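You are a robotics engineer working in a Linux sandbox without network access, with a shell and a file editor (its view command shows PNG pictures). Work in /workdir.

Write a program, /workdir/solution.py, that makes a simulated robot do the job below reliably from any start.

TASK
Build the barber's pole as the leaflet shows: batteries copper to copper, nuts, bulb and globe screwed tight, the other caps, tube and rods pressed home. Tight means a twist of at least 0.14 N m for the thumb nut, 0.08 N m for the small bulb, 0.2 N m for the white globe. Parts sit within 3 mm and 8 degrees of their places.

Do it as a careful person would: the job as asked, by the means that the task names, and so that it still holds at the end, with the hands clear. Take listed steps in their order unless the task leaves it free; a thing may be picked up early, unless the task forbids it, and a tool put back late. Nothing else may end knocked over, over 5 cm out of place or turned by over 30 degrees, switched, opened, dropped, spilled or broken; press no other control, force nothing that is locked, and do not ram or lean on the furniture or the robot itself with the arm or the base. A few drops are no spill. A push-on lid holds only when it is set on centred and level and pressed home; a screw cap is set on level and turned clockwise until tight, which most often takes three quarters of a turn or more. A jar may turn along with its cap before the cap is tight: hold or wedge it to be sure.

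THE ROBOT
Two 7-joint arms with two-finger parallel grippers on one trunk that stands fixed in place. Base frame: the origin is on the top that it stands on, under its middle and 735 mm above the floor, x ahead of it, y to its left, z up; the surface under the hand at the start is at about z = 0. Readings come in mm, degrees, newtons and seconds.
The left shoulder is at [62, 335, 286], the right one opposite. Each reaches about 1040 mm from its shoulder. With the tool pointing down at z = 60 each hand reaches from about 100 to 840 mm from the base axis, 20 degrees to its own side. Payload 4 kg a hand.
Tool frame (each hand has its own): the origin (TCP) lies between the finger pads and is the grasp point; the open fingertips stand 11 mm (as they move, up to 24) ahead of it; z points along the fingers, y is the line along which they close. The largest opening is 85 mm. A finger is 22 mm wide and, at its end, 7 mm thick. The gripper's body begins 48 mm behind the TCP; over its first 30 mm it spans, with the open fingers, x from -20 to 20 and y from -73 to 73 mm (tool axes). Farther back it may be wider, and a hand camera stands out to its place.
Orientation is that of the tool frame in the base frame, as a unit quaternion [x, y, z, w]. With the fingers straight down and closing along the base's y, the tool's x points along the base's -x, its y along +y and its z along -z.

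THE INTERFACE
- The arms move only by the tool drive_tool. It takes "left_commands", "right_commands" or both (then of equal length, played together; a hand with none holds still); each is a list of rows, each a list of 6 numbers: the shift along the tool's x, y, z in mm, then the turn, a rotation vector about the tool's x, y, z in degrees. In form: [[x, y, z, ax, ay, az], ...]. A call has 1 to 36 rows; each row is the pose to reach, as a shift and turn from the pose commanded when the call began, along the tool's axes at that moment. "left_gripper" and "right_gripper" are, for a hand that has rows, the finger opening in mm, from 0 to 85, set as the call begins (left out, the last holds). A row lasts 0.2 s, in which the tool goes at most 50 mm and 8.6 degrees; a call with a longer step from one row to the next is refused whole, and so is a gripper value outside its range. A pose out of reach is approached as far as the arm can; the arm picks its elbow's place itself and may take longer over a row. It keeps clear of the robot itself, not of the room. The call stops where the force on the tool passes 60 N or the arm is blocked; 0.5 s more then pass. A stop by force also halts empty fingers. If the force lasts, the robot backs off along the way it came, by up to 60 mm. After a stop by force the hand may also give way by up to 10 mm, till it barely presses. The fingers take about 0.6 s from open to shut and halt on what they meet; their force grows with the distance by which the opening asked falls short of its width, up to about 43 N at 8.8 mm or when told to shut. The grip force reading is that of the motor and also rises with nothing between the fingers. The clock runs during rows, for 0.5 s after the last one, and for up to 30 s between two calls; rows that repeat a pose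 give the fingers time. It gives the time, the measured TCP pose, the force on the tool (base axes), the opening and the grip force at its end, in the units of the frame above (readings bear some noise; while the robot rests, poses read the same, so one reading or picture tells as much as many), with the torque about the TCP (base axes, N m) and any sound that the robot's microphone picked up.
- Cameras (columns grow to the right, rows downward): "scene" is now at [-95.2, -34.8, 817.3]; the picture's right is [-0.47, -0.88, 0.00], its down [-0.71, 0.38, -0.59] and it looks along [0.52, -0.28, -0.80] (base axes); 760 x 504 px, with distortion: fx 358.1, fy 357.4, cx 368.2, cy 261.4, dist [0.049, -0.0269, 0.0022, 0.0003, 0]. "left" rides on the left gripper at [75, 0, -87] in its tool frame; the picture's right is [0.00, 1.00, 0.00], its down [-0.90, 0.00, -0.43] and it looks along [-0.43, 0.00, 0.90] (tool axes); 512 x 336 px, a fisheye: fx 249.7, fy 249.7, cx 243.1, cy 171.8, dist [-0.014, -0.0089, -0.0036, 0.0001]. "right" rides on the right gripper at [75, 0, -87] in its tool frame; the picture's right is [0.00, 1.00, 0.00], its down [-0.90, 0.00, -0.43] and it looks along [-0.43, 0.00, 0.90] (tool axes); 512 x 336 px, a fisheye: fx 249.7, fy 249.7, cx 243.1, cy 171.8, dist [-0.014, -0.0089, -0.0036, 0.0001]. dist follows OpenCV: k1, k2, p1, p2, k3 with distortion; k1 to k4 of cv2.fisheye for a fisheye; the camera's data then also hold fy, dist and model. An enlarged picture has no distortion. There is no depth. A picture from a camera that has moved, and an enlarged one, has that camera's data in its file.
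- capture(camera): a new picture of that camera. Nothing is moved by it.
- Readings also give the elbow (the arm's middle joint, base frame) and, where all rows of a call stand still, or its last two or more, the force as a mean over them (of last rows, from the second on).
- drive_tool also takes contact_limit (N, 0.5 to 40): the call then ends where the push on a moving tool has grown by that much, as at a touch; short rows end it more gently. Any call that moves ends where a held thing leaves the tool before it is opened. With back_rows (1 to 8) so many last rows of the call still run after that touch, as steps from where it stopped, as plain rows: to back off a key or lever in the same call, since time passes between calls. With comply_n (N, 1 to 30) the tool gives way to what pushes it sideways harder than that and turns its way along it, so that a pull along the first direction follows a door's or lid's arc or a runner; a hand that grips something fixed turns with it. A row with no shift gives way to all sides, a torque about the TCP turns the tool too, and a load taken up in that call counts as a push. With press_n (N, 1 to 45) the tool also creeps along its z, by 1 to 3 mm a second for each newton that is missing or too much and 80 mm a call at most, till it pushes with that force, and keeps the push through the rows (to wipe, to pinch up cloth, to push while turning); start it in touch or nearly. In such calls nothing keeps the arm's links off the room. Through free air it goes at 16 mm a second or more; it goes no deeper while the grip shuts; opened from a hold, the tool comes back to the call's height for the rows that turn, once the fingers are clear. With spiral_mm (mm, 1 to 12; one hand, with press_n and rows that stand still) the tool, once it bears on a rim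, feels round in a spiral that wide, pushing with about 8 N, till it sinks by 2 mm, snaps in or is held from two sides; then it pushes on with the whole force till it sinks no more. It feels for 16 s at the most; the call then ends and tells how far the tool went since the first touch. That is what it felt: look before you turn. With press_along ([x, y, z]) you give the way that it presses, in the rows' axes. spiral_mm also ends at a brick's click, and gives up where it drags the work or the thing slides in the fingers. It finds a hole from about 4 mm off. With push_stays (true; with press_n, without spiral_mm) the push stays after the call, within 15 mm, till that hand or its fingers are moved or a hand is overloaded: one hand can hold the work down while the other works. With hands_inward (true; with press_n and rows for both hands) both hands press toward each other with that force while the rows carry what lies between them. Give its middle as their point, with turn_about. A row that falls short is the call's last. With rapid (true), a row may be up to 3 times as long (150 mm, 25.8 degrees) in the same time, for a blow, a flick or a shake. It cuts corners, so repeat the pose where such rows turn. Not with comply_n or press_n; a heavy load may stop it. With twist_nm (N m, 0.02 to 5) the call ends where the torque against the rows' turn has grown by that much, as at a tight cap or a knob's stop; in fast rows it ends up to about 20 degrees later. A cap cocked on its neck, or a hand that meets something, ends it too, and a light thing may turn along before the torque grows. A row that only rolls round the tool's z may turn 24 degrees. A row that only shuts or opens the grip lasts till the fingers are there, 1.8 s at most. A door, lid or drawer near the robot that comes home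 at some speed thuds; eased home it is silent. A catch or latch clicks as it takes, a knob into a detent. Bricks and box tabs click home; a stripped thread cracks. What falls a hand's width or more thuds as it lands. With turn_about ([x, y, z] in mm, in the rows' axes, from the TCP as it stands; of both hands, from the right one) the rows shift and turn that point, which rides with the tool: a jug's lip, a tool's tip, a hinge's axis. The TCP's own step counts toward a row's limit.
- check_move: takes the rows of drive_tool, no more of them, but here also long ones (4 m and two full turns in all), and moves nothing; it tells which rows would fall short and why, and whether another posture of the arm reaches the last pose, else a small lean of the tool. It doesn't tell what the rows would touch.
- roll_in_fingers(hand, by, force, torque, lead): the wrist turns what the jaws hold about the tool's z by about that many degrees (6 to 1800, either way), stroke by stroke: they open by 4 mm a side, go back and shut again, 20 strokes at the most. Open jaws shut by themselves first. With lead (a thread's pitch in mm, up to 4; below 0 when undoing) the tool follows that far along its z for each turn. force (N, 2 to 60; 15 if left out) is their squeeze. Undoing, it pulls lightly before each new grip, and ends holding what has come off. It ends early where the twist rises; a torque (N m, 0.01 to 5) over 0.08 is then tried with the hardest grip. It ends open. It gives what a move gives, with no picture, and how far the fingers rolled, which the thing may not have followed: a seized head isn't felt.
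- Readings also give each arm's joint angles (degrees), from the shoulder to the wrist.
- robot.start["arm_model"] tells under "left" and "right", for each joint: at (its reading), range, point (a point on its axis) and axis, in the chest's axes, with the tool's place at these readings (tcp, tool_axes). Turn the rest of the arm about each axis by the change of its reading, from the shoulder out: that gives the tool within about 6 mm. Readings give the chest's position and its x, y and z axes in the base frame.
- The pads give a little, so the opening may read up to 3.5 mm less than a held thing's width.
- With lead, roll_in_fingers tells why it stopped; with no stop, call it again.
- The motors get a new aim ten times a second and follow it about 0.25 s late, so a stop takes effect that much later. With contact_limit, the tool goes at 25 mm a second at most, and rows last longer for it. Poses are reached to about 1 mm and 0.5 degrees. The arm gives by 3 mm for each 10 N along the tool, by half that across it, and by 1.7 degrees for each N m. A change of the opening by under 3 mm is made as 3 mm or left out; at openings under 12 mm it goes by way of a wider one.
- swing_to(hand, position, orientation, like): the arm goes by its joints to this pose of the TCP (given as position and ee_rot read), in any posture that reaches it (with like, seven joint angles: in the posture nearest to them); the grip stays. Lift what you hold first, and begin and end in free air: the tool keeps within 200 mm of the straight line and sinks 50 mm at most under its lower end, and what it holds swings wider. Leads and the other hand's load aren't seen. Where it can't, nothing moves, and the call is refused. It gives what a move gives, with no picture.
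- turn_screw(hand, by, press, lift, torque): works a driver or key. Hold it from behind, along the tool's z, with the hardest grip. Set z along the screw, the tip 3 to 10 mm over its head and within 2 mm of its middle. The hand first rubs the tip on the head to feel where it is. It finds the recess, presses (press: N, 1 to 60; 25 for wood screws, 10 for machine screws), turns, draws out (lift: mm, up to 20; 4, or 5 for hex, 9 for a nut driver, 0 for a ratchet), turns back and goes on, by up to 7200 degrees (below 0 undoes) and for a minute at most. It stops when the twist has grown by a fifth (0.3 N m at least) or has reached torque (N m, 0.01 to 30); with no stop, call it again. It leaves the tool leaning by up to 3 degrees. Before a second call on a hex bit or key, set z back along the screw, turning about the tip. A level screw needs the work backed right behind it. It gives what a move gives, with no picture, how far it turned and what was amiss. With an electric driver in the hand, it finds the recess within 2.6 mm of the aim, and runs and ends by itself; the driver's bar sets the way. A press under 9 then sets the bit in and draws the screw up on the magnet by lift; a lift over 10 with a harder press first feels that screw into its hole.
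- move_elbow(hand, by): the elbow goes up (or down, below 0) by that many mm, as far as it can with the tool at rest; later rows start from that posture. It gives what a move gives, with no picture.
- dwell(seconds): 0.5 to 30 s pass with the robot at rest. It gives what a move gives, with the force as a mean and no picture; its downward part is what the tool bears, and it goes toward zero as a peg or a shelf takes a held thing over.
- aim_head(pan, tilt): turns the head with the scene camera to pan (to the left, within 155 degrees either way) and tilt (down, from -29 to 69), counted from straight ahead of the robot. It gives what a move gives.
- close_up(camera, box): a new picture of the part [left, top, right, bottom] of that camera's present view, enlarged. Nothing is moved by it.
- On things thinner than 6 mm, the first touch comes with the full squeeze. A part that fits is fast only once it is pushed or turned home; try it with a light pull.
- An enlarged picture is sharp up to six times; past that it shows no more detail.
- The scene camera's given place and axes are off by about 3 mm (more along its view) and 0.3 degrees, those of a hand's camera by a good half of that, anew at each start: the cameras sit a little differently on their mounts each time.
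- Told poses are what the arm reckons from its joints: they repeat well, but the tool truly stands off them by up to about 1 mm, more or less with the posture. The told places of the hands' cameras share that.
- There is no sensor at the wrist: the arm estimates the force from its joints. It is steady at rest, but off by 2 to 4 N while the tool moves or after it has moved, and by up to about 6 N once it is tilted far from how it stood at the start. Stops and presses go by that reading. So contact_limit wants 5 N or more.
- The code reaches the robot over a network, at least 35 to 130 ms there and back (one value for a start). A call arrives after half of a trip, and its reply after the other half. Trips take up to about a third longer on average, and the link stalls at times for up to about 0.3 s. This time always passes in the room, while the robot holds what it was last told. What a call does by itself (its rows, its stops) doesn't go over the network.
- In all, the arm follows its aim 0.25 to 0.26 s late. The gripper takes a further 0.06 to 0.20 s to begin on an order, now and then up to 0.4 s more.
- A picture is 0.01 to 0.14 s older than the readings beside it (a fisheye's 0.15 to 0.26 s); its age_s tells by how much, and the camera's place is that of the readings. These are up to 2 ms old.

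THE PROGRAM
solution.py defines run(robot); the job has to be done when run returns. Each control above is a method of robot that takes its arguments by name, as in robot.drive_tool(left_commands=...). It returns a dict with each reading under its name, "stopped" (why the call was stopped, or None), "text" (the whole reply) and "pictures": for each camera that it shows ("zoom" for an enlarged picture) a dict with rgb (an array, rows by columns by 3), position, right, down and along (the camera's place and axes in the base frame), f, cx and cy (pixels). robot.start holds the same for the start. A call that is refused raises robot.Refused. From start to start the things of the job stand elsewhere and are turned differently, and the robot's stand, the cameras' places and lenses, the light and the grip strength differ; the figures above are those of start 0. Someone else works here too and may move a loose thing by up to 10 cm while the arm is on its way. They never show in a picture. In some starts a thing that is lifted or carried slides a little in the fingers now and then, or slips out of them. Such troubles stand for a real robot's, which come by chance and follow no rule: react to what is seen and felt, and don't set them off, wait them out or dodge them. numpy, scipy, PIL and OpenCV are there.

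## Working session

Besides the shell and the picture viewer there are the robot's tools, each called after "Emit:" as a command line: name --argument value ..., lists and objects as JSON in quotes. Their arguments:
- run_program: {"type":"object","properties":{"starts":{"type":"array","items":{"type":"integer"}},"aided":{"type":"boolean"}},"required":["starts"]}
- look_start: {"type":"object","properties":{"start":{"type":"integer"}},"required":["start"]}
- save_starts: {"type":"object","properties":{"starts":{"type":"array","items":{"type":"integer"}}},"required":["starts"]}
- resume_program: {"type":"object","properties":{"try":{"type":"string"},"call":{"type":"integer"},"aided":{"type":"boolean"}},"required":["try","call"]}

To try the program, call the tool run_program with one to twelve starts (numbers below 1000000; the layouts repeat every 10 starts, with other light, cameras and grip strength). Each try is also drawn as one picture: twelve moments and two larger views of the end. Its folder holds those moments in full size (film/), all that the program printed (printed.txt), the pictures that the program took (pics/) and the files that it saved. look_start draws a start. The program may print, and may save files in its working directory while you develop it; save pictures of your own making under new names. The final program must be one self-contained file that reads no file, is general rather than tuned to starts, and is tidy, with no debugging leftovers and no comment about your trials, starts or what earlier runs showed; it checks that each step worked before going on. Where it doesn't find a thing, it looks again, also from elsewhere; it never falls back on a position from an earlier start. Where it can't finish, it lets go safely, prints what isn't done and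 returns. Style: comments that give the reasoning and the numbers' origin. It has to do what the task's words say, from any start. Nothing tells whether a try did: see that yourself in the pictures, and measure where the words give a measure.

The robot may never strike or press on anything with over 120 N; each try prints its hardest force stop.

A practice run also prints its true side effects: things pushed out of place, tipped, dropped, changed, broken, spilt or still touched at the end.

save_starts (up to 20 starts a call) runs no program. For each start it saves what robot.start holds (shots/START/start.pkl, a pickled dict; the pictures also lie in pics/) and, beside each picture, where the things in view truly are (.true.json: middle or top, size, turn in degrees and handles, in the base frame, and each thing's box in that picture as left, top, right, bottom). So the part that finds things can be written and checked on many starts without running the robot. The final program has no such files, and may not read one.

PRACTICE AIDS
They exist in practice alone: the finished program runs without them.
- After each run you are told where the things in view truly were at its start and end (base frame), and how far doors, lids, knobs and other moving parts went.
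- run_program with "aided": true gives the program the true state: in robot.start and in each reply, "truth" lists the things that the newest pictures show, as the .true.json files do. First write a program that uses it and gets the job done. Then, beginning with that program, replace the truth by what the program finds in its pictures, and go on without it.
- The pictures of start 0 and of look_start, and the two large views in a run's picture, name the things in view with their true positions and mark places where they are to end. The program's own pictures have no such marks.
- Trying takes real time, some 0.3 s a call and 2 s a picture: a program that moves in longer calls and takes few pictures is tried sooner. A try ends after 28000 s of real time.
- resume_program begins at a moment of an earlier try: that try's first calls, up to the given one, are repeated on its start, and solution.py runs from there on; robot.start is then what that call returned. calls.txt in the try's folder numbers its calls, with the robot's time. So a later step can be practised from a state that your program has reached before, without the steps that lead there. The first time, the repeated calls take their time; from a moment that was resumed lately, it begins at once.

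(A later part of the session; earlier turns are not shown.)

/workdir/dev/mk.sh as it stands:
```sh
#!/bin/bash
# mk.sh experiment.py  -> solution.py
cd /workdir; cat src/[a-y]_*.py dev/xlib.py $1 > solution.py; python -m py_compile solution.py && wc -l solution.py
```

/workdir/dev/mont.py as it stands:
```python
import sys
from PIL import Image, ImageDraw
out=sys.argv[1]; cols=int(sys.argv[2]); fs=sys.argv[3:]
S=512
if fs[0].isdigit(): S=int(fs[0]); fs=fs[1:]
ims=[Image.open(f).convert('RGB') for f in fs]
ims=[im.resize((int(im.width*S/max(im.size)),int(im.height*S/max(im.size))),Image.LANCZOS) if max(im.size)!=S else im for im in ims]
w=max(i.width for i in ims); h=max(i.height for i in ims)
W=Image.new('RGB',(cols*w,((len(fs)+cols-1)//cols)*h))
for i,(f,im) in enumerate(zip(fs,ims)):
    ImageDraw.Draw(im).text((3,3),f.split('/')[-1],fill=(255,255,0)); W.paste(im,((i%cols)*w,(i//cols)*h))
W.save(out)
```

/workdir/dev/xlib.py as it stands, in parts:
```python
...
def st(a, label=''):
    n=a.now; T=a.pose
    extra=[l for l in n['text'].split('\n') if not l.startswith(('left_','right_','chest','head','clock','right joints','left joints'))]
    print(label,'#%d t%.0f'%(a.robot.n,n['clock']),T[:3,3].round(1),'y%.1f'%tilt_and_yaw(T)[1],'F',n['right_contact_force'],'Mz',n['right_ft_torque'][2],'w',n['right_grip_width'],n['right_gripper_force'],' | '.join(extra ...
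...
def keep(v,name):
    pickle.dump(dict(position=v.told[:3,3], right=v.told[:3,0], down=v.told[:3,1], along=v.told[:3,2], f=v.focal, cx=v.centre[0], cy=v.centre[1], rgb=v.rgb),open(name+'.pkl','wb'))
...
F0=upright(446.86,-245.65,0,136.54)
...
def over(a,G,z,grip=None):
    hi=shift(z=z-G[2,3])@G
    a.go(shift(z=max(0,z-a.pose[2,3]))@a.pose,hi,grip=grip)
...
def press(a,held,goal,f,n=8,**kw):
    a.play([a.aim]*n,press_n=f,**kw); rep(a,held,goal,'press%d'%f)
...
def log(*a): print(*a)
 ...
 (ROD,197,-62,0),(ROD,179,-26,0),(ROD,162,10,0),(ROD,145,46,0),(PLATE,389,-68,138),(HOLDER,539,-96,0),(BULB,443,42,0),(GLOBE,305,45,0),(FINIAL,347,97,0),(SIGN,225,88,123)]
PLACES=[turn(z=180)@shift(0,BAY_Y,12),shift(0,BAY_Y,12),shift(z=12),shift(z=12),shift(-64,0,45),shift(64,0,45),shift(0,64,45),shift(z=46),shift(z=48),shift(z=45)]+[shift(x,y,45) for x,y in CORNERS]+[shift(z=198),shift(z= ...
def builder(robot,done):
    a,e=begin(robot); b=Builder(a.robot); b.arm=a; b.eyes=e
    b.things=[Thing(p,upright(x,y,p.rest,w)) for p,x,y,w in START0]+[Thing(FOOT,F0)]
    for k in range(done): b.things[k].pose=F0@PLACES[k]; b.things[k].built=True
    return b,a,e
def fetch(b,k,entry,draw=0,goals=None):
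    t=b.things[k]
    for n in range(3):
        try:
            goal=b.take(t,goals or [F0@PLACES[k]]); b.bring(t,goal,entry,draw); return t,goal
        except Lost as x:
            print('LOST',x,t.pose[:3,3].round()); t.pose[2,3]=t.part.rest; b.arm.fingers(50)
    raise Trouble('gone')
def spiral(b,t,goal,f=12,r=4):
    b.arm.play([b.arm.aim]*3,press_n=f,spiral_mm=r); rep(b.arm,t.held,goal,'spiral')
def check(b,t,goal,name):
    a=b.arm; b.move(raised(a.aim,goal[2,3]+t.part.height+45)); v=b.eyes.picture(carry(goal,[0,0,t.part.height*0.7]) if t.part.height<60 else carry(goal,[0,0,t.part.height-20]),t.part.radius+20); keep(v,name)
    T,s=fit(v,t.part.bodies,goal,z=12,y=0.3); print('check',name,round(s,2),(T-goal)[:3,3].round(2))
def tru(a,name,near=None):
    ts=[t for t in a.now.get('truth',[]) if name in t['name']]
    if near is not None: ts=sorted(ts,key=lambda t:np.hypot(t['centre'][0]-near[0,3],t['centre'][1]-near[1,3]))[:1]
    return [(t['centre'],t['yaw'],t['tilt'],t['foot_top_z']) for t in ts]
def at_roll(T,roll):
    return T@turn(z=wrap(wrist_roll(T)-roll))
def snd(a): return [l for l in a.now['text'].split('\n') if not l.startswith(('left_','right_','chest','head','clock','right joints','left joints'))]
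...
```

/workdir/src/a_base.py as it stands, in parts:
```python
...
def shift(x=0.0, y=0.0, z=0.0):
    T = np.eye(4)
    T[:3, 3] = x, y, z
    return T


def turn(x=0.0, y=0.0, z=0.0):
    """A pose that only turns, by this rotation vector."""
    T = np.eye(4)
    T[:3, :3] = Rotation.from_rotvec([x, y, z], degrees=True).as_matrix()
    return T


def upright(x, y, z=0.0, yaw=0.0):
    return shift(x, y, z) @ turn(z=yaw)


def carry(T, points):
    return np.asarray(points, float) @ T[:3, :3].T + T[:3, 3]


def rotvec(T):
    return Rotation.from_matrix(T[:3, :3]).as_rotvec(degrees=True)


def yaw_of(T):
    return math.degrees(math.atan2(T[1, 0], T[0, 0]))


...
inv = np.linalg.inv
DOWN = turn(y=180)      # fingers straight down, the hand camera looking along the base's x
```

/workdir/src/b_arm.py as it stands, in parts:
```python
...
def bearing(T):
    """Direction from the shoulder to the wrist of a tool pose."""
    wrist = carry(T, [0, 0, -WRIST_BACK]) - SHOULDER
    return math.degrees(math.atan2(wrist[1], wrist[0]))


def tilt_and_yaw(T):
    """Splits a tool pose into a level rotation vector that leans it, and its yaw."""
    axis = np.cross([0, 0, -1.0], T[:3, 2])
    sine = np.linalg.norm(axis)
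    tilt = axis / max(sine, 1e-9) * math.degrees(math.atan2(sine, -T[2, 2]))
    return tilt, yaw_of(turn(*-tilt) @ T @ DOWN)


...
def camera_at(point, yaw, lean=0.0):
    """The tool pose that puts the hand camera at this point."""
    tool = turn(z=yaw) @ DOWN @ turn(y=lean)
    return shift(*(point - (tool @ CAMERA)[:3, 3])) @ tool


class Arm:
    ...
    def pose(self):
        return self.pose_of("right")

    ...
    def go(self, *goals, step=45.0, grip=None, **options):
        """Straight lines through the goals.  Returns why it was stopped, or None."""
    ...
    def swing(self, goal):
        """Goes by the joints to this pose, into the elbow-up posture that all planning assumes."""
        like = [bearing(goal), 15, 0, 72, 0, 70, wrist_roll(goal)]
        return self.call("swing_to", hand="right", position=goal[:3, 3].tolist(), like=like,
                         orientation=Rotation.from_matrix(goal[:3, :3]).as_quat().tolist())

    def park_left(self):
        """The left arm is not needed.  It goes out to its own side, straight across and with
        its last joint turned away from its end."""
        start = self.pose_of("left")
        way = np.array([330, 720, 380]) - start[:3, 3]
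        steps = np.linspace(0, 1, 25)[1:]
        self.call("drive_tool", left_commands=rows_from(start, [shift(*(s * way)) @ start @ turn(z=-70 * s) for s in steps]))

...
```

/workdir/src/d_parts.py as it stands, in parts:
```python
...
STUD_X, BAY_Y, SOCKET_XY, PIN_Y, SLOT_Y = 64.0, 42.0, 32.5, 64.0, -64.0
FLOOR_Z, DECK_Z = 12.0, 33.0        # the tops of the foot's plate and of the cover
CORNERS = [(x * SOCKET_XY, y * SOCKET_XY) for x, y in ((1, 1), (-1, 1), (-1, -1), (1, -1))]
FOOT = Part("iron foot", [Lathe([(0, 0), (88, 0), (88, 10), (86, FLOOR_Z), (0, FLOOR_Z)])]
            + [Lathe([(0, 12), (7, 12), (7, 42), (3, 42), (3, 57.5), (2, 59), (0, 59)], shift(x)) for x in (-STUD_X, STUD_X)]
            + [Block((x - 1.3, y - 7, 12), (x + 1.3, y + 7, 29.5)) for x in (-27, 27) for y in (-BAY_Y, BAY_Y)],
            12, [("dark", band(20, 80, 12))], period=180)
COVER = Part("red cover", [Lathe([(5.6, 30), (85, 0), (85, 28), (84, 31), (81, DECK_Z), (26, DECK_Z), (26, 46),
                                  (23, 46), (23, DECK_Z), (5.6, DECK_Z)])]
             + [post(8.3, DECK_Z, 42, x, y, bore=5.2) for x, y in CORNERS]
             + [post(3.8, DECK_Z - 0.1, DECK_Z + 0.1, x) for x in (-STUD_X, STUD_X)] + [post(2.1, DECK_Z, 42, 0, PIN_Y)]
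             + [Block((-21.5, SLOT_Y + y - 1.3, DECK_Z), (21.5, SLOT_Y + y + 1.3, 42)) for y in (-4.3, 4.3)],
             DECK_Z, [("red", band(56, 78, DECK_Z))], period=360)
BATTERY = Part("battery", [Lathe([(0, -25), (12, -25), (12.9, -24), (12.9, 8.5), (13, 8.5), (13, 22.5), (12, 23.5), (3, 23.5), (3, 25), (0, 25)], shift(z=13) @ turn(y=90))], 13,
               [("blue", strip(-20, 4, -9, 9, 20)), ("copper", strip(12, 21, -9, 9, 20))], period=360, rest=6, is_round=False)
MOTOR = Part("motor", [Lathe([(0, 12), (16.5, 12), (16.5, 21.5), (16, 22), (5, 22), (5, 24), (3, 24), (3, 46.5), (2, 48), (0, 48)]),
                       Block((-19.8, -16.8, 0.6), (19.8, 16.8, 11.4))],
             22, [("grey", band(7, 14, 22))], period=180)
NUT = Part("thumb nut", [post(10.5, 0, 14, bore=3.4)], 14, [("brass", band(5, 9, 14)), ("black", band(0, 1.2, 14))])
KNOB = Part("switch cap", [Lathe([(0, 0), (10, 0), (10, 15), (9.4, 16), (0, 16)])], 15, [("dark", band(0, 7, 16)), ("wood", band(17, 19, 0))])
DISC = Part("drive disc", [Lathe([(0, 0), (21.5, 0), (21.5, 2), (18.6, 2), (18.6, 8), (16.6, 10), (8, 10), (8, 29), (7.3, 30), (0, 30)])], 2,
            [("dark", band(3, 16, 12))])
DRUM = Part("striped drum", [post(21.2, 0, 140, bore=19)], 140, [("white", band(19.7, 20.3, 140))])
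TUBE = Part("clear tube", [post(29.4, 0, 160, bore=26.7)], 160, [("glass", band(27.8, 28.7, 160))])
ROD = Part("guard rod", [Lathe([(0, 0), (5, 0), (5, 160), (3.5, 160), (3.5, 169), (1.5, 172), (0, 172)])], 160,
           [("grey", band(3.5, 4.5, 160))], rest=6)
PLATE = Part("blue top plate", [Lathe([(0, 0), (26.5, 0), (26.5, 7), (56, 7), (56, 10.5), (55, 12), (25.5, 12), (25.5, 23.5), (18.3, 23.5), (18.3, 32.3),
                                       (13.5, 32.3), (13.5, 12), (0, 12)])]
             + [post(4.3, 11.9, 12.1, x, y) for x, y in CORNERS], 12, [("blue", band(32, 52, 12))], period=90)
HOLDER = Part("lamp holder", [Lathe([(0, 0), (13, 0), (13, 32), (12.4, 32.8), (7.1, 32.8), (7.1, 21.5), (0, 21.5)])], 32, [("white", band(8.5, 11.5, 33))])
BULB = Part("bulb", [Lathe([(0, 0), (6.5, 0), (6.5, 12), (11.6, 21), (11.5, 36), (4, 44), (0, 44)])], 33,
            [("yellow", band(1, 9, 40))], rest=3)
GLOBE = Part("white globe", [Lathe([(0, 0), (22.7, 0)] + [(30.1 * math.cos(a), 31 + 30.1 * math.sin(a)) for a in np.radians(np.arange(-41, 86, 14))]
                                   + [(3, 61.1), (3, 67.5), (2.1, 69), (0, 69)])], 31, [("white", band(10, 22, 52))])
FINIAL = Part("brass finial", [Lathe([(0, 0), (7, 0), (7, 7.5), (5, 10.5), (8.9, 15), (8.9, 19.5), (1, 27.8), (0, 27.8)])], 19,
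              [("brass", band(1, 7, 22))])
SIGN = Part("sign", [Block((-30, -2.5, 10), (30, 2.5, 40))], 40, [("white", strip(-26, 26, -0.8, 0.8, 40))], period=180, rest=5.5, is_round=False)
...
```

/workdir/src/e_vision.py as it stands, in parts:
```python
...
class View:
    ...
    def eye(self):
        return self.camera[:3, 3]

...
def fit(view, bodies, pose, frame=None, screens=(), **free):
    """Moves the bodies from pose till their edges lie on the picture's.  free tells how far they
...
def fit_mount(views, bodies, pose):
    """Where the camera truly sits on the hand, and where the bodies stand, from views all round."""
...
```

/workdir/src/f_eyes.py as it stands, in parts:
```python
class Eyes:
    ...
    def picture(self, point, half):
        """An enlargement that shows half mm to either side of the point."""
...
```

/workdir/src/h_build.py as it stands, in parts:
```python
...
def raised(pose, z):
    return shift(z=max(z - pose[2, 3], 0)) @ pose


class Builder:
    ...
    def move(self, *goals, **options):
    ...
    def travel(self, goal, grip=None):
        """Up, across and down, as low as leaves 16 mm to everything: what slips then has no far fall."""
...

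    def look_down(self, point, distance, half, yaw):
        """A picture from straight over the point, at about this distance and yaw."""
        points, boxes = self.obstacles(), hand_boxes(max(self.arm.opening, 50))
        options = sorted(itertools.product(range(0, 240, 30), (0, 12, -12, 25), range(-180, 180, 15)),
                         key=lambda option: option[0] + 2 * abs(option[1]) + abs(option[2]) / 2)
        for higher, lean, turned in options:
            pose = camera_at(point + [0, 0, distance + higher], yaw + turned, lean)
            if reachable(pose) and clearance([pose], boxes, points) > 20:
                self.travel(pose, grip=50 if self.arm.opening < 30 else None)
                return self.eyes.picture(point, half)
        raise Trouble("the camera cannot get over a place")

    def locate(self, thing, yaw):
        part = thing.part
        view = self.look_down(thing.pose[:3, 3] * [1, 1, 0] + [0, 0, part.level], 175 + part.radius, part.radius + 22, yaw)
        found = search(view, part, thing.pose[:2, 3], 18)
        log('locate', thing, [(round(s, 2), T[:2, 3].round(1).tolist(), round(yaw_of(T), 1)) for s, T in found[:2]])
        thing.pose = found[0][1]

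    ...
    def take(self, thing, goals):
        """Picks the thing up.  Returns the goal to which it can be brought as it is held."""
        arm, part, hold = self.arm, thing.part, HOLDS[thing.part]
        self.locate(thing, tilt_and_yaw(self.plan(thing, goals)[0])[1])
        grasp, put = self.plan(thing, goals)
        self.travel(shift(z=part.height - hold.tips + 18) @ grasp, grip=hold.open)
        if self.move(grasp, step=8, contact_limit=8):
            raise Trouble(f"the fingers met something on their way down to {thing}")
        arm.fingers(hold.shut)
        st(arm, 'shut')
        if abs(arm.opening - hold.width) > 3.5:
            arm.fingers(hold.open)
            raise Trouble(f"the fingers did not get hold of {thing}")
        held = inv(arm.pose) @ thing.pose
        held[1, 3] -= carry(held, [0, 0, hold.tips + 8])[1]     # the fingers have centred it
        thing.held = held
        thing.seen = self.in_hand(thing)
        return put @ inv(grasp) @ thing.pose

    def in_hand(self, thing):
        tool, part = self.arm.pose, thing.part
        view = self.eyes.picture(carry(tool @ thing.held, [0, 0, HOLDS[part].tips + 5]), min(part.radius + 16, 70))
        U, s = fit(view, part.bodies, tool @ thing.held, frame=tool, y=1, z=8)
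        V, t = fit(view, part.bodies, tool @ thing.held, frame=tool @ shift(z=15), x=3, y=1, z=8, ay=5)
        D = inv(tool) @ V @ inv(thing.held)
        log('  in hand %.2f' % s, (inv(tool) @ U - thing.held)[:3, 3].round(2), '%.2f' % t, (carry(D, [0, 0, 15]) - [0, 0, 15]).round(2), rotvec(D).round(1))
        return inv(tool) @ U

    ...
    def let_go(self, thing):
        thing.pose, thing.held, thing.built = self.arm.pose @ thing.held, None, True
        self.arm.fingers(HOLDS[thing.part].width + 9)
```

Emit:
resume_program --try "018_start0" --call 142 --aided true

```text
start 0: the program ran to its end; ended at 360 s after 73 calls; force stops 0; side effects: pole nut0 is still touched; picture: runs/021_start0/film.png
truly, at the start (base frame, mm): iron pole foot middle [446.0, -245.0, 30.0], turned 137.0 degrees; gear motor middle [654.0, -217.0, 24.0], turned 118.0 degrees; round battery middle [654.0, -576.0, 19.0], turned 149.0 degrees; round battery middle [681.0, -531.0, 19.0], turned 149.0 degrees; red pole cover middle [573.0, -418.0, 23.0], turned 144.0 degrees; striped drum middle [285.0, -300.0, 70.0], turned 158.0 degrees; open sign middle [224.0, 88.0, 25.0], turned 123.0 degrees; thumb nut middle [642.0, -294.0, 7.0], turned 116.0 degrees; thumb nut middle [694.0, -329.0, 7.0], turned 99.0 degrees; ribbed switch cap middle [288.0, 153.0, 8.0], turned 136.0 degrees; drive disc middle [753.0, -405.0, 15.0], turned 135.0 degrees; clear tube middle [218.0, -218.0, 80.0], turned 130.0 degrees; guard rod middle [196.0, -62.0, 92.0], turned 116.0 degrees; guard rod middle [178.0, -26.0, 92.0], turned 116.0 degrees; guard rod middle [161.0, 10.0, 92.0], turned 116.0 degrees; guard rod middle [144.0, 46.0, 92.0], turned 116.0 degrees
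truly, at the end (base frame, mm): iron pole foot middle [444.0, -246.0, 30.0], turned 139.0 degrees; gear motor middle [443.0, -246.0, 36.0], turned 139.0 degrees; red pole cover middle [445.0, -247.0, 37.0], turned 139.0 degrees; striped drum middle [285.0, -300.0, 70.0], turned 158.0 degrees; open sign middle [224.0, 88.0, 25.0], turned 123.0 degrees; thumb nut middle [492.0, -289.0, 53.0], turned 88.0 degrees; thumb nut middle [118.0, -105.0, 10.0], turned 162.0 degrees; ribbed switch cap middle [288.0, 153.0, 8.0], turned 136.0 degrees; drive disc middle [753.0, -405.0, 15.0], turned 135.0 degrees; clear tube middle [217.0, -216.0, 80.0], turned 134.0 degrees; guard rod middle [196.0, -62.0, 92.0], turned 116.0 degrees; guard rod middle [178.0, -26.0, 92.0], turned 116.0 degrees; guard rod middle [161.0, 10.0, 92.0], turned 116.0 degrees; guard rod middle [144.0, 46.0, 92.0], turned 116.0 degrees; blue crown middle [388.0, -67.0, 16.0], turned 138.0 degrees; lamp holder middle [537.0, -95.0, 16.0], turned 115.0 degrees
6 F [-2. -3.  1.] Mz -0.08 21.7 [(21.0, 47.0)] [139.0] []
mid t318 [-0.1  0.3 -5.4] y-94 F [3. 1. 1.] Mz 0.24 22.0 [(-9.0, 47.0)] [139.0] []
mid t319 [ 0.3  0.1 -5.2] y-124 F [2. 1. 2.] Mz 0.2 22.0 [(-40.0, 47.0)] [139.0] []
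mid t320 [ 0.4 -0.2 -5.2] y-154 F [5. 2. 1.] Mz 0.12 22.0 [(-70.0, 46.0)] [139.0] []
mid t321 [ 0.4 -0.4 -5.3] y176 F [ 2. -1.  1.] Mz 0.2 22.0 [(-100.0, 46.0)] [139.0] []
mid t322 [ 0.2 -0.8 -5.5] y146 F [ 5. -2.  0.] Mz 0.11 22.0 [(-130.0, 46.0)] [139.0] []
mid t323 [-0.1 -0.9 -5.6] y116 F [4. 1. 2.] Mz 0.02 22.0 [(-160.0, 46.0)] [139.0] []
slow t331 [-0.4  0.5 -5.3] y-74 F [-0. -1.  2.] Mz 0.12 21.7 [(-170.0, 46.0)] [139.0] []
slow t332 [-0.2  0.5 -5.3] y-84 F [ 0. -0.  1.] Mz 0.11 21.7 [(180.0, 46.0)] [139.0] []
slow t334 [ 0.   0.5 -5.3] y-94 F [ 2. -0.  1.] Mz 0.1 21.7 [(170.0, 46.0)] [139.0] []
slow t335 [ 0.1  0.4 -5.4] y-104 F [ 1. -0. -0.] Mz -0.03 21.7 [(160.0, 46.0)] [139.0] []
slow t337 [ 0.4  0.5 -5.5] y-114 F [-1. -1.  0.] Mz 0.06 21.7 [(150.0, 46.0)] [139.0] []
slow t338 [ 0.5  0.4 -5.5] y-124 F [ 1. -3.  1.] Mz 0.06 21.7 [(140.0, 46.0)] [139.0] []
slow t339 [ 0.6  0.3 -5.6] y-134 F [ 1. -0.  2.] Mz 0.02 21.7 [(130.0, 46.0)] [139.0] []
slow t341 [ 0.6  0.1 -5.6] y-144 F [ 5. -2.  0.] Mz 0.19 21.7 [(120.0, 46.0)] [139.0] []
slow t342 [ 0.7  0.  -5.6] y-154 F [ 3. -1.  1.] Mz 0.2 21.7 [(110.0, 46.0)] [139.0] []
slow t343 [ 0.5  0.  -5.5] y-164 F [ 2. -2. -1.] Mz 0.34 21.7 [(100.0, 46.0)] [139.0] []
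slow t345 [ 0.1 -0.1 -5.5] y-174 F [ 2. -2.  1.] Mz 0.09 22.0 [(99.0, 46.0)] [139.0] []
slow t346 [ 0.  -0.1 -5.5] y176 F [ 1. -2.  0.] Mz 0.21 21.3 [(99.0, 46.0)] [139.0] []
slow t348 [-0.2 -0.2 -5.3] y166 F [-0. -5.  1.] Mz 0.37 20.3 [(99.0, 46.0)] [139.0] []
slow t349 [-0.3 -0.1 -5.3] y157 F [ 0. -4.  3.] Mz 0.43 20.6 [(92.0, 46.0)] [139.0] []
slow t350 [-0.7  0.3 -5.6] y147 F [-1. -2.  2.] Mz 0.43 21.3 [(89.0, 46.0)] [139.0] []
slow t352 [-0.7  0.5 -5.6] y137 F [-1. -1.  1.] Mz 0.38 22.0 [(89.0, 46.0)] [139.0] []
slow t353 [ 0.  -0.2 -5.7] y126 F [-1. -2.  0.] Mz 0.27 21.7 [(89.0, 46.0)] [139.0] []
slow t354 [ 0.1 -0.5 -5.7] y116 F [-2. -4.  1.] Mz -0.01 20.6 [(89.0, 46.0)] [139.0] []
slow t356 [-0.5  0.5 -5.7] y107 F [-0. -3.  2.] Mz 0.51 20.6 [(89.0, 46.0)] [139.0] []
slow t357 [-0.3  0.6 -5.8] y97 F [ 1. -1.  1.] Mz 0.38 21.7 [(89.0, 46.0)] [139.0] []
slow t358 [-0.2  0.5 -5.8] y86 F [ 2. -1. -0.] Mz 0.26 22.0 [(88.0, 46.0)] [139.0] []
slow t360 [-0.1  0.8 -5.8] y76 F [ 0. -1.  1.] Mz 0.02 21.7 [(88.0, 46.0)] [139.0] []
```

```bash
cd /workdir && head -n 16 runs/021_start0/printed.txt | cut -c1-200
```

```text
shut #5 t242 [ 491.6 -289.1   78.4] y-64.0 F [-1.4, -0.2, 1.2] Mz 0.1 w 20.3 42.5 
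fast t246 [-1.  -0.5  0.2] y55 F [-5. -2.  2.] Mz 0.12 20.3 [(-12.0, 51.0)] [139.0] []
fast t258 [-0.7  0.  -0.3] y56 F [-4. -2.  3.] Mz 0.02 21.7 [(110.0, 50.0)] [139.0] []
fast t269 [-0.4 -0.3 -1.7] y56 F [-1. -3.  2.] Mz 0.16 21.7 [(-132.0, 49.0)] [139.0] []
fast t279 [-0.6 -0.3 -2. ] y56 F [-2. -1.  0.] Mz 0.13 20.3 [(-12.0, 49.0)] [139.0] []
fast t289 [-1.1 -1.  -3.3] y55 F [-2. -5.  4.] Mz 0.13 20.3 [(123.0, 48.0)] [139.0] []
fast t300 [-0.1  0.8 -4.7] y55 F [ 1. -1.  2.] Mz 0.09 20.3 [(-103.0, 47.0)] [139.0] []
fast t310 [-0.4 -0.1 -4.6] y56 F [-2. -3.  1.] Mz -0.08 21.7 [(21.0, 47.0)] [139.0] []
mid t318 [-0.1  0.3 -5.4] y-94 F [3. 1. 1.] Mz 0.24 22.0 [(-9.0, 47.0)] [139.0] []
mid t319 [ 0.3  0.1 -5.2] y-124 F [2. 1. 2.] Mz 0.2 22.0 [(-40.0, 47.0)] [139.0] []
mid t320 [ 0.4 -0.2 -5.2] y-154 F [5. 2. 1.] Mz 0.12 22.0 [(-70.0, 46.0)] [139.0] []
mid t321 [ 0.4 -0.4 -5.3] y176 F [ 2. -1.  1.] Mz 0.2 22.0 [(-100.0, 46.0)] [139.0] []
mid t322 [ 0.2 -0.8 -5.5] y146 F [ 5. -2.  0.] Mz 0.11 22.0 [(-130.0, 46.0)] [139.0] []
mid t323 [-0.1 -0.9 -5.6] y116 F [4. 1. 2.] Mz 0.02 22.0 [(-160.0, 46.0)] [139.0] []
slow t331 [-0.4  0.5 -5.3] y-74 F [-0. -1.  2.] Mz 0.12 21.7 [(-170.0, 46.0)] [139.0] []
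slow t332 [-0.2  0.5 -5.3] y-84 F [ 0. -0.  1.] Mz 0.11 21.7 [(180.0, 46.0)] [139.0] []
```

```bash
cd /workdir && python - <<'E'
p='dev/xlib.py'; s=open(p).read()
i=s.index('PLACES=['); j=s.index('\n',i)
s=s[:i]+"PLACES=[turn(z=180)@shift(0,BAY_Y,12),shift(0,BAY_Y,12),shift(z=12),shift(z=13.3),shift(-64,0,46),shift(64,0,46),shift(0,64,46),shift(z=48),shift(z=50),shift(z=46)]+[shift(x,y,46) for x,y in CORNERS]+[shift(z=199),shift(z=211),shift(z=232),shift(z=222.5),shift(z=283.5),shift(0,-64,46)]"+s[j:]
s+='''
NAMES={KNOB:'switch cap',DISC:'disc',DRUM:'drum',TUBE:'tube',ROD:'rod',PLATE:'crown',HOLDER:'holder',BULB:'bulb',GLOBE:'globe',FINIAL:'finial',SIGN:'sign',NUT:'nut',COVER:'cover',MOTOR:'motor',BATTERY:'battery'}
def rep(a,held,goal,label):
    n=a.now; print(' ',label,'#%d'%a.robot.n,(a.pose@held-goal)[:3,3].round(1),'F',np.round(n['right_contact_force']),'w',n['right_grip_width'],[(t[2],t[3][0]) for t in tru(a,rep.name,goal)],[s[:70] for s in snd(a) if 'changed by as much' not in s])
rep.name='zz'
def explore(b,k,entry,forces,draw=0,goals=None,sp=3):
    a=b.arm; rep.name=NAMES[b.things[k].part]
    t,goal=fetch(b,k,entry,draw,goals)
    if b.over(t,goal)>sp: spiral(b,t,goal,f=forces[0],r=3)
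    for f in forces: press(a,t.held,goal,f,n=8)
    b.let_go(t); check(b,t,goal,rep.name); print('  truth',tru(a,rep.name,goal))
def rebase(b,near,done):
    v=b.look_down(np.r_[near[:2,3],46],250,105,yaw_of(near))
    T,s=fit(v,COVER.bodies,near@shift(z=13.3),x=4,y=4,az=4); F0[:]=T@shift(z=-13.3); print('base',round(s,2),F0[:2,3].round(2),round(yaw_of(F0),2))
    for k in range(done): b.things[k].pose=F0@PLACES[k]
    b.things[-1].pose=F0.copy()
'''
open(p,'w').write(s)
p='src/h_build.py'; s=open(p).read()
s=s.replace("""        V, t = fit(view, part.bodies, tool @ thing.held, frame=tool @ shift(z=15), x=3, y=1, z=8, ay=5)
        D = inv(tool) @ V @ inv(thing.held)
        log('  in hand %.2f' % s, (inv(tool) @ U - thing.held)[:3, 3].round(2), '%.2f' % t, (carry(D, [0, 0, 15]) - [0, 0, 15]).round(2), rotvec(D).round(1))
""","""        log('  in hand %.2f' % s, (inv(tool) @ U - thing.held)[:3, 3].round(2), self.arm.opening, 'lean %.0f' % np.linalg.norm(tilt_and_yaw(tool)[0]))
""").replace("        st(arm, 'shut')\n","")
open(p,'w').write(s)
E
cat > x/e10.py <<'E'
def run(robot):
    b,a,e=builder(robot,6)
    a.go(raised(a.aim,250)); a.swing(at_roll(a.aim,0))
    rebase(b,upright(444.8,-247,0,138.7),6)
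    explore(b,6,9,(8,16,26),sp=8.5)
    explore(b,7,12,(8,16,26),sp=11)
    explore(b,8,30,(4,8),sp=8)
    explore(b,9,148,(8,16,26),sp=13)
    explore(b,10,10,(8,16,26),draw=30,sp=8)
E
dev/mk.sh x/e10.py
```

```text
1039 solution.py
```

Emit:
resume_program --try "018_start0" --call 142 --aided true

```text
start 0: the program ran to its end; ended at 435 s after 96 calls; force stops 0; side effects: none; picture: runs/022_start0/film.png
truly, at the start (base frame, mm): iron pole foot middle [446.0, -245.0, 30.0], turned 137.0 degrees; gear motor middle [654.0, -217.0, 24.0], turned 118.0 degrees; round battery middle [654.0, -576.0, 19.0], turned 149.0 degrees; round battery middle [681.0, -531.0, 19.0], turned 149.0 degrees; red pole cover middle [573.0, -418.0, 23.0], turned 144.0 degrees; striped drum middle [285.0, -300.0, 70.0], turned 158.0 degrees; open sign middle [224.0, 88.0, 25.0], turned 123.0 degrees; thumb nut middle [642.0, -294.0, 7.0], turned 116.0 degrees; thumb nut middle [694.0, -329.0, 7.0], turned 99.0 degrees; ribbed switch cap middle [288.0, 153.0, 8.0], turned 136.0 degrees; drive disc middle [753.0, -405.0, 15.0], turned 135.0 degrees; clear tube middle [218.0, -218.0, 80.0], turned 130.0 degrees; guard rod middle [196.0, -62.0, 92.0], turned 116.0 degrees; guard rod middle [178.0, -26.0, 92.0], turned 116.0 degrees; guard rod middle [161.0, 10.0, 92.0], turned 116.0 degrees; guard rod middle [144.0, 46.0, 92.0], turned 116.0 degrees
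truly, at the end (base frame, mm): iron pole foot middle [444.0, -246.0, 30.0], turned 139.0 degrees; red pole cover middle [444.0, -248.0, 37.0], turned 139.0 degrees; striped drum middle [444.0, -247.0, 125.0], turned 163.0 degrees; open sign middle [224.0, 88.0, 25.0], turned 123.0 degrees; thumb nut middle [492.0, -289.0, 58.0], turned -132.0 degrees; thumb nut middle [118.0, -105.0, 10.0], turned 162.0 degrees; ribbed switch cap middle [402.0, -296.0, 54.0], turned 73.0 degrees; drive disc middle [444.0, -246.0, 66.0], turned 154.0 degrees; clear tube middle [444.0, -248.0, 127.0], turned 110.0 degrees; guard rod middle [406.0, -248.0, 142.0], turned 19.0 degrees; guard rod middle [178.0, -26.0, 92.0], turned 116.0 degrees; guard rod middle [161.0, 10.0, 92.0], turned 116.0 degrees; guard rod middle [144.0, 46.0, 92.0], turned 116.0 degrees; blue crown middle [388.0, -67.0, 16.0], turned 138.0 degrees; lamp holder middle [537.0, -95.0, 16.0], turned 115.0 degrees; small bulb middle [441.0, 43.0, 26.0], turned 130.0 degrees
.4] F [0. 0. 0.] w 16.1 [(0, 60.0)] []
  spiral #34 [-1.2  0.6  3.6] F [1. 1. 3.] w 16.1 [(1, 52.0)] ['the right tool went since the first touch: [-1.9, 1.1, -7.9]', 'stopped in row 3 (right hand): it sank and bears again, or is held fro']
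  press8 #35 [-0.4  0.6  3.6] F [-1. -0.  9.] w 16.1 [(1, 52.0)] []
  press16 #36 [-0.1  0.6  3.5] F [-2. -0. 16.] w 16.1 [(1, 52.0)] []
  press26 #37 [-0.2  0.4  2.1] F [-4. -1. 26.] w 16.1 [(1, 51.0)] ['heard: snap']
check disc 0.52 [ 0.09 -0.27  5.48]
  truth [([444.0, -246.0, 66.0], 152.0, 0, [51.0, 81.0])]
locate the striped drum [(0.87, [285.9, -301.0], 0.0)]
  in hand 0.60 [-0.   -0.84  0.64] 42.3 lean 0
  in hand 0.58 [-0.   -0.82  0.86] 42.3 lean 0
  touch #52 [ 0.6 -0.7  9.3] F [ 0. -1.  0.] w 42.3 [(2, 59.0)] []
  spiral #53 [ 2.2 -1.6  4.3] F [1. 0. 4.] w 42.3 [(1, 55.0)] ['the right tool went since the first touch: [1.8, -1.6, -0.9]']
  press4 #54 [ 1.9 -1.4  4.3] F [ 0. -1.  4.] w 42.3 [(1, 55.0)] []
  press8 #55 [ 2.5 -1.5  4.2] F [-1. -1.  8.] w 42.3 [(1, 55.0)] []
check drum 0.6 [ 0.01 -0.21  5.96]
  truth [([444.0, -247.0, 125.0], 163.0, 0, [55.0, 195.0])]
locate the clear tube [(0.71, [217.4, -217.1], 0.0)]
  in hand 0.48 [-0.   -0.32  1.69] 58.8 lean 0
  in hand 0.46 [ 0.   -0.94  1.89] 58.8 lean 0
  touch #71 [ 0.4 -0.1 14.2] F [ 1. -0.  2.] w 58.8 [(0, 60.0)] []
  spiral #72 [-0.5 -3.3  1.8] F [-1. -2.  1.] w 58.8 [(2, 47.0)] ['the right tool went since the first touch: [-2.0, -4.0, -12.3]', 'stopped in row 3 (right hand): it sank and bears again, or is held fro']
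  press8 #73 [ 0.  -2.9  1.3] F [-2. -1.  7.] w 58.8 [(2, 46.0)] []
  press16 #74 [ 0.4 -3.2  0.8] F [-3. -2. 15.] w 58.8 [(2, 46.0)] []
  press26 #75 [ 0.  -0.6 -0.5] F [-7.  2. 25.] w 58.8 [(0, 46.0)] ['heard: snap']
check tube 0.59 [-0.37 -0.74 -0.82]
  truth [([444.0, -248.0, 126.0], 108.0, 0, [46.0, 206.0])]
locate the guard rod [(0.85, [197.7, -62.2], 0.0)]
  in hand 0.51 [-0.    1.12  1.35] 9.4 lean 0
  in hand 0.60 [ 0.   -0.16  2.46] 9.4 lean 1
  touch #89 [-1.1  0.9  9.5] F [ 1. -2.  2.] w 9.4 [(1, 56.0)] []
  spiral #90 [2.2 1.9 8.8] F [ 0. -1.  9.] w 9.4 [(2, 56.0)] ['the right tool went since the first touch: [1.7, 1.9, -0.8]', 'heard: pop']
  press8 #91 [3.1 2.2 8.9] F [-0. -2.  7.] w 9.4 [(2, 56.0)] []
  press16 #92 [4.5 2.6 8.8] F [-1. -1. 15.] w 9.4 [(2, 56.0)] []
  press26 #93 [9.2 2.7 8.1] F [ 2. -4. 26.] w 9.4 [(4, 55.0)] []
check rod 0.2 [  0.56  -0.11 -10.23]
  truth [([406.0, -248.0, 142.0], 19.0, 4, [56.0, 228.0])]
```

```bash
cd /workdir && head -n 26 runs/022_start0/printed.txt | cut -c1-200
```

```text
base 0.71 [ 446.3  -248.15] 138.76
locate the switch cap [(0.58, [290.5, 152.8], 0.0), (0.19, [291.6, 148.2], 0.0)]
  in hand 0.57 [-0.   -0.25  0.63] 19.2 lean 0
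  in hand 0.51 [ 0.   -0.61 -0.92] 19.2 lean 0
  touch #15 [0.1 0.1 0.1] F [-1. -2.  3.] w 19.2 [(0, 46.0)] []
  press8 #16 [ 0.4 -0.1 -0.3] F [-2. -3.  9.] w 19.2 [(0, 46.0)] []
  press16 #17 [-0.   0.  -1.5] F [-5. -5. 16.] w 19.2 [(0, 45.0)] ['heard: snap']
  press26 #18 [ 0.1 -0.1 -2.7] F [-6. -2. 25.] w 18.9 [(1, 45.0)] []
check switch cap 0.53 [ 0.6   0.4  -0.83]
  truth [([403.0, -295.0, 54.0], 73.0, 0, [46.0, 62.0])]
locate the drive disc [(0.78, [754.2, -407.0], 0.0), (0.13, [749.5, -416.8], 0.0)]
  in hand 0.52 [-0.   -0.62 -4.26] 16.1 lean 0
  in hand 0.54 [ 0.   -0.26 -2.83] 16.1 lean 0
  touch #33 [ 0.2 -0.  11.4] F [0. 0. 0.] w 16.1 [(0, 60.0)] []
  spiral #34 [-1.2  0.6  3.6] F [1. 1. 3.] w 16.1 [(1, 52.0)] ['the right tool went since the first touch: [-1.9, 1.1, -7.9]', 'stopped in row 3 (right hand): it sank and bears again, or is held fro']
  press8 #35 [-0.4  0.6  3.6] F [-1. -0.  9.] w 16.1 [(1, 52.0)] []
  press16 #36 [-0.1  0.6  3.5] F [-2. -0. 16.] w 16.1 [(1, 52.0)] []
  press26 #37 [-0.2  0.4  2.1] F [-4. -1. 26.] w 16.1 [(1, 51.0)] ['heard: snap']
check disc 0.52 [ 0.09 -0.27  5.48]
  truth [([444.0, -246.0, 66.0], 152.0, 0, [51.0, 81.0])]
locate the striped drum [(0.87, [285.9, -301.0], 0.0)]
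  in hand 0.60 [-0.   -0.84  0.64] 42.3 lean 0
  in hand 0.58 [-0.   -0.82  0.86] 42.3 lean 0
  touch #52 [ 0.6 -0.7  9.3] F [ 0. -1.  0.] w 42.3 [(2, 59.0)] []
  spiral #53 [ 2.2 -1.6  4.3] F [1. 0. 4.] w 42.3 [(1, 55.0)] ['the right tool went since the first touch: [1.8, -1.6, -0.9]']
  press4 #54 [ 1.9 -1.4  4.3] F [ 0. -1.  4.] w 42.3 [(1, 55.0)] []
```

```bash
cd /workdir && ls runs/022_start0/pics/*zoom.png | wc -l; python dev/mont.py pics/m.png 4 400 $(ls runs/022_start0/pics/*zoom.png | tail -n 16); cat $(ls runs/022_start0/pics/*zoom.json | tail -n 1)
```

```text
22
{"position": [479.6, -244.2, 337.9], "right": [0.0573, -0.9983, -0.0003], "down": [-0.9027, -0.0518, 0.4271], "along": [-0.4264, -0.0242, -0.9042], "f": 1615.9, "cx": 232.8, "cy": 143.6, "age_s": 0.226}
```

View /workdir/pics/m.png

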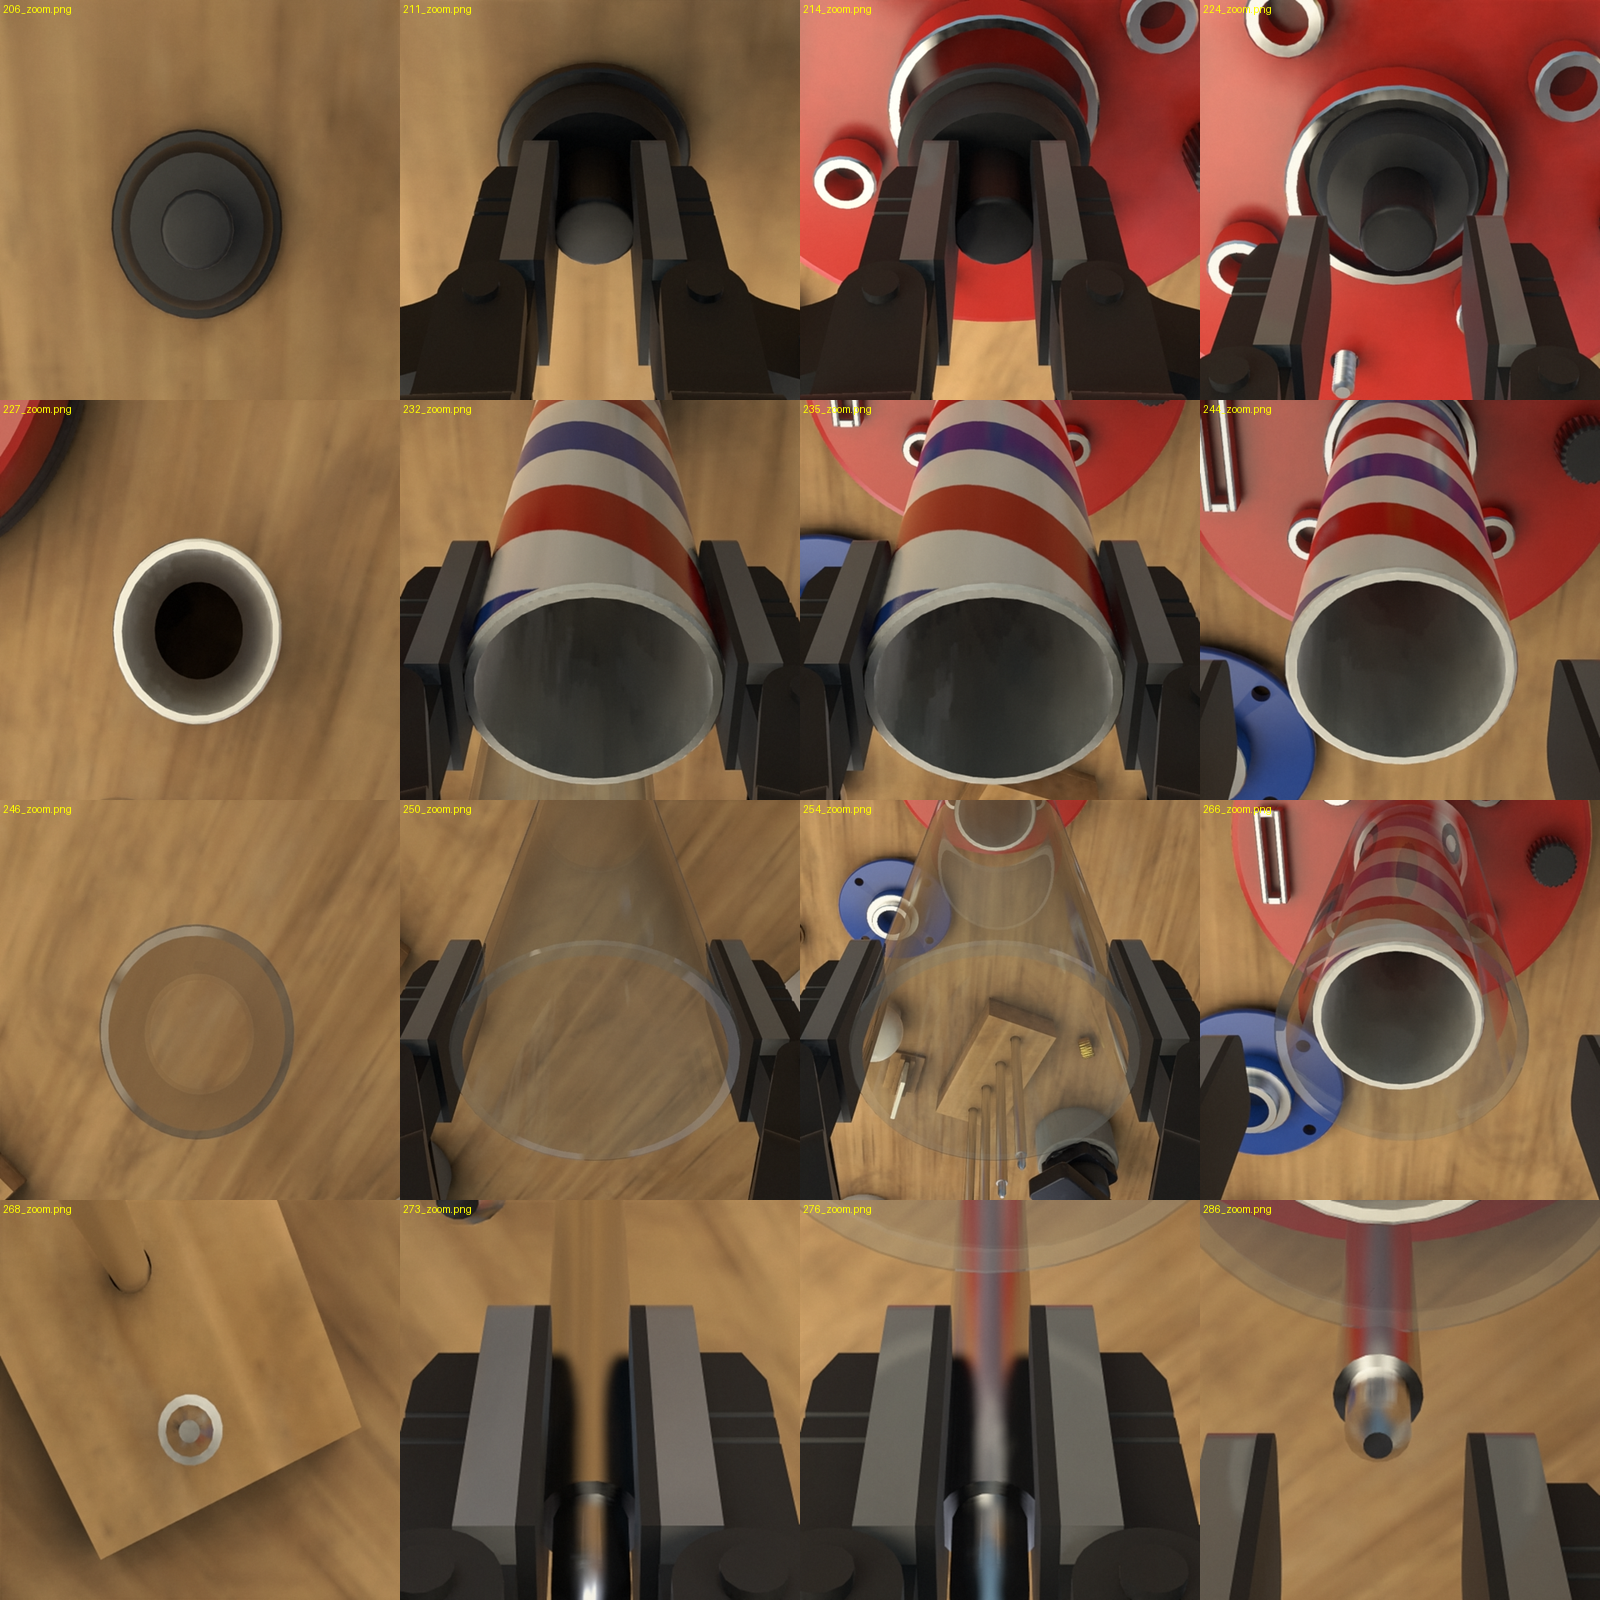

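```bash
cd /workdir && python - <<'E'
p='src/h_build.py'; s=open(p).read()
s=s.replace("""    def locate(self, thing, yaw):""","""    def calibrate(self, foot):
        \"\"\"The camera sits up to 2 mm and 0.2 degrees off its told place, and the fits are tighter
        than that.  Opposite yaws show the error, two heights tell a shift from a tilt, and looks
        from beside the foot show a turn.\"\"\"
        middle = carry(foot.pose, [0, 0, FLOOR_Z])
        ahead = bearing(shift(*middle) @ DOWN) + 170
        views = []
        for yaw, distance, aside in ((-90, 320, 60), (-90, 200, 0), (90, 200, 0), (90, 320, -60)):
            self.hover(middle + carry(turn(z=ahead), [aside, 0, 0]), distance, ahead + yaw)
            views.append(self.eyes.picture(middle, 110))
        self.eyes.mount, foot.pose = fit_mount(views, FOOT.bodies, foot.pose)
        log('mount', self.eyes.mount[:3, 3].round(2), rotvec(self.eyes.mount).round(2), foot.pose[:2, 3].round(2), round(yaw_of(foot.pose), 2))

    def locate(self, thing, yaw):""")
s=s.replace('''    def look_down(self, point, distance, half, yaw):
        """A picture from straight over the point, at about this distance and yaw."""''','''    def look_down(self, point, distance, half, yaw):
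        self.hover(point, distance, yaw)
        return self.eyes.picture(point, half)

    def hover(self, point, distance, yaw):
        """Takes the camera straight over the point, at about this distance and yaw."""''')
s=s.replace("""                self.travel(pose, grip=50 if self.arm.opening < 30 else None)
                return self.eyes.picture(point, half)""","""                return self.travel(pose, grip=50 if self.arm.opening < 30 else None)""")
s=s.replace("""        held[1, 3] -= carry(held, [0, 0, hold.tips + 8])[1]     # the fingers have centred it
        thing.held = held
""","""        # The fingers bring the part's axis into the plane midway between them.
        x, y, z = carry(held, [0, 0, hold.tips + 8])
        thing.held = shift(x, 0, z) @ turn(x=math.degrees(math.atan(held[1, 2] / held[2, 2]))) @ shift(-x, -y, -z) @ held
""")
open(p,'w').write(s)
p='src/d_parts.py'; s=open(p).read()
s=s.replace("(21.5, 0), (21.5, 2), (18.6, 2), (18.6, 8)","(21.5, 0), (21.5, 4), (18.6, 4), (18.6, 8)").replace("(7.3, 30), (0, 30)])], 2,","(7.3, 30), (0, 30)])], 4,")
open(p,'w').write(s)
E
cat >> dev/xlib.py <<'E'
def fresh(robot):
    b,a,e=builder(robot,0); e.mount=np.eye(4)
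    a.park_left(); a.go(raised(a.aim,400)); a.swing(camera_at(np.array([446,-245,500.]),120))
    b.calibrate(b.things[-1]); F0[:]=b.things[-1].pose
    return b,a,e
E
cat > x/e11.py <<'E'
def run(robot):
    b,a,e=fresh(robot)
    cover=b.things[3]; b.locate(cover,160)
    C=cover.pose; goal=min([C@shift(x,y,32.5) for x,y in CORNERS],key=lambda T:-T[0,3])
    t=b.things[10]; rep.name='rod'
    g=b.take(t,[goal]); keep(e.picture(carry(a.pose@t.held,[0,0,25]),25),'grasp')
    b.move(shift(z=60)@a.aim,step=20)
    tool=shift(*goal[:3,3])@turn(z=170)@DOWN; 
    goal=shift(*goal[:3,3])@turn(z=170+yaw_of(t.pose)-tilt_and_yaw(a.pose)[1])
    b.travel(shift(z=26)@goal@inv(t.held)); keep(e.picture(carry(a.pose@t.held,[0,0,0]),25),'high')
    np.save('held.npy',t.held); np.save('goal.npy',goal); np.save('mount.npy',e.mount)
    for k,(dx,dy) in enumerate([(0,0),(.6,0),(1.2,0),(1.8,0),(0,0),(-.6,0),(-1.2,0),(-1.8,0),(0,.6),(0,1.2),(0,1.8),(0,-.6),(0,-1.2),(0,-1.8)]):
        T=shift(dx,dy)@goal@inv(t.held)
        b.move(shift(z=18)@T,step=10); b.move(shift(z=12.5)@T,step=3); p0=(a.pose@t.held-goal)[:3,3].round(1)
        keep(e.picture(goal[:3,3]+[0,0,10],25),'hover%d'%k)
        b.move(shift(z=6)@T,step=1.5,contact_limit=5); print(dx,dy,p0,(a.pose@t.held-goal)[:3,3].round(1),np.round(a.force),a.now['stopped'] is not None)
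        b.move(shift(z=10)@a.aim,step=10)
E
dev/mk.sh x/e11.py
```

```text
1069 solution.py
```

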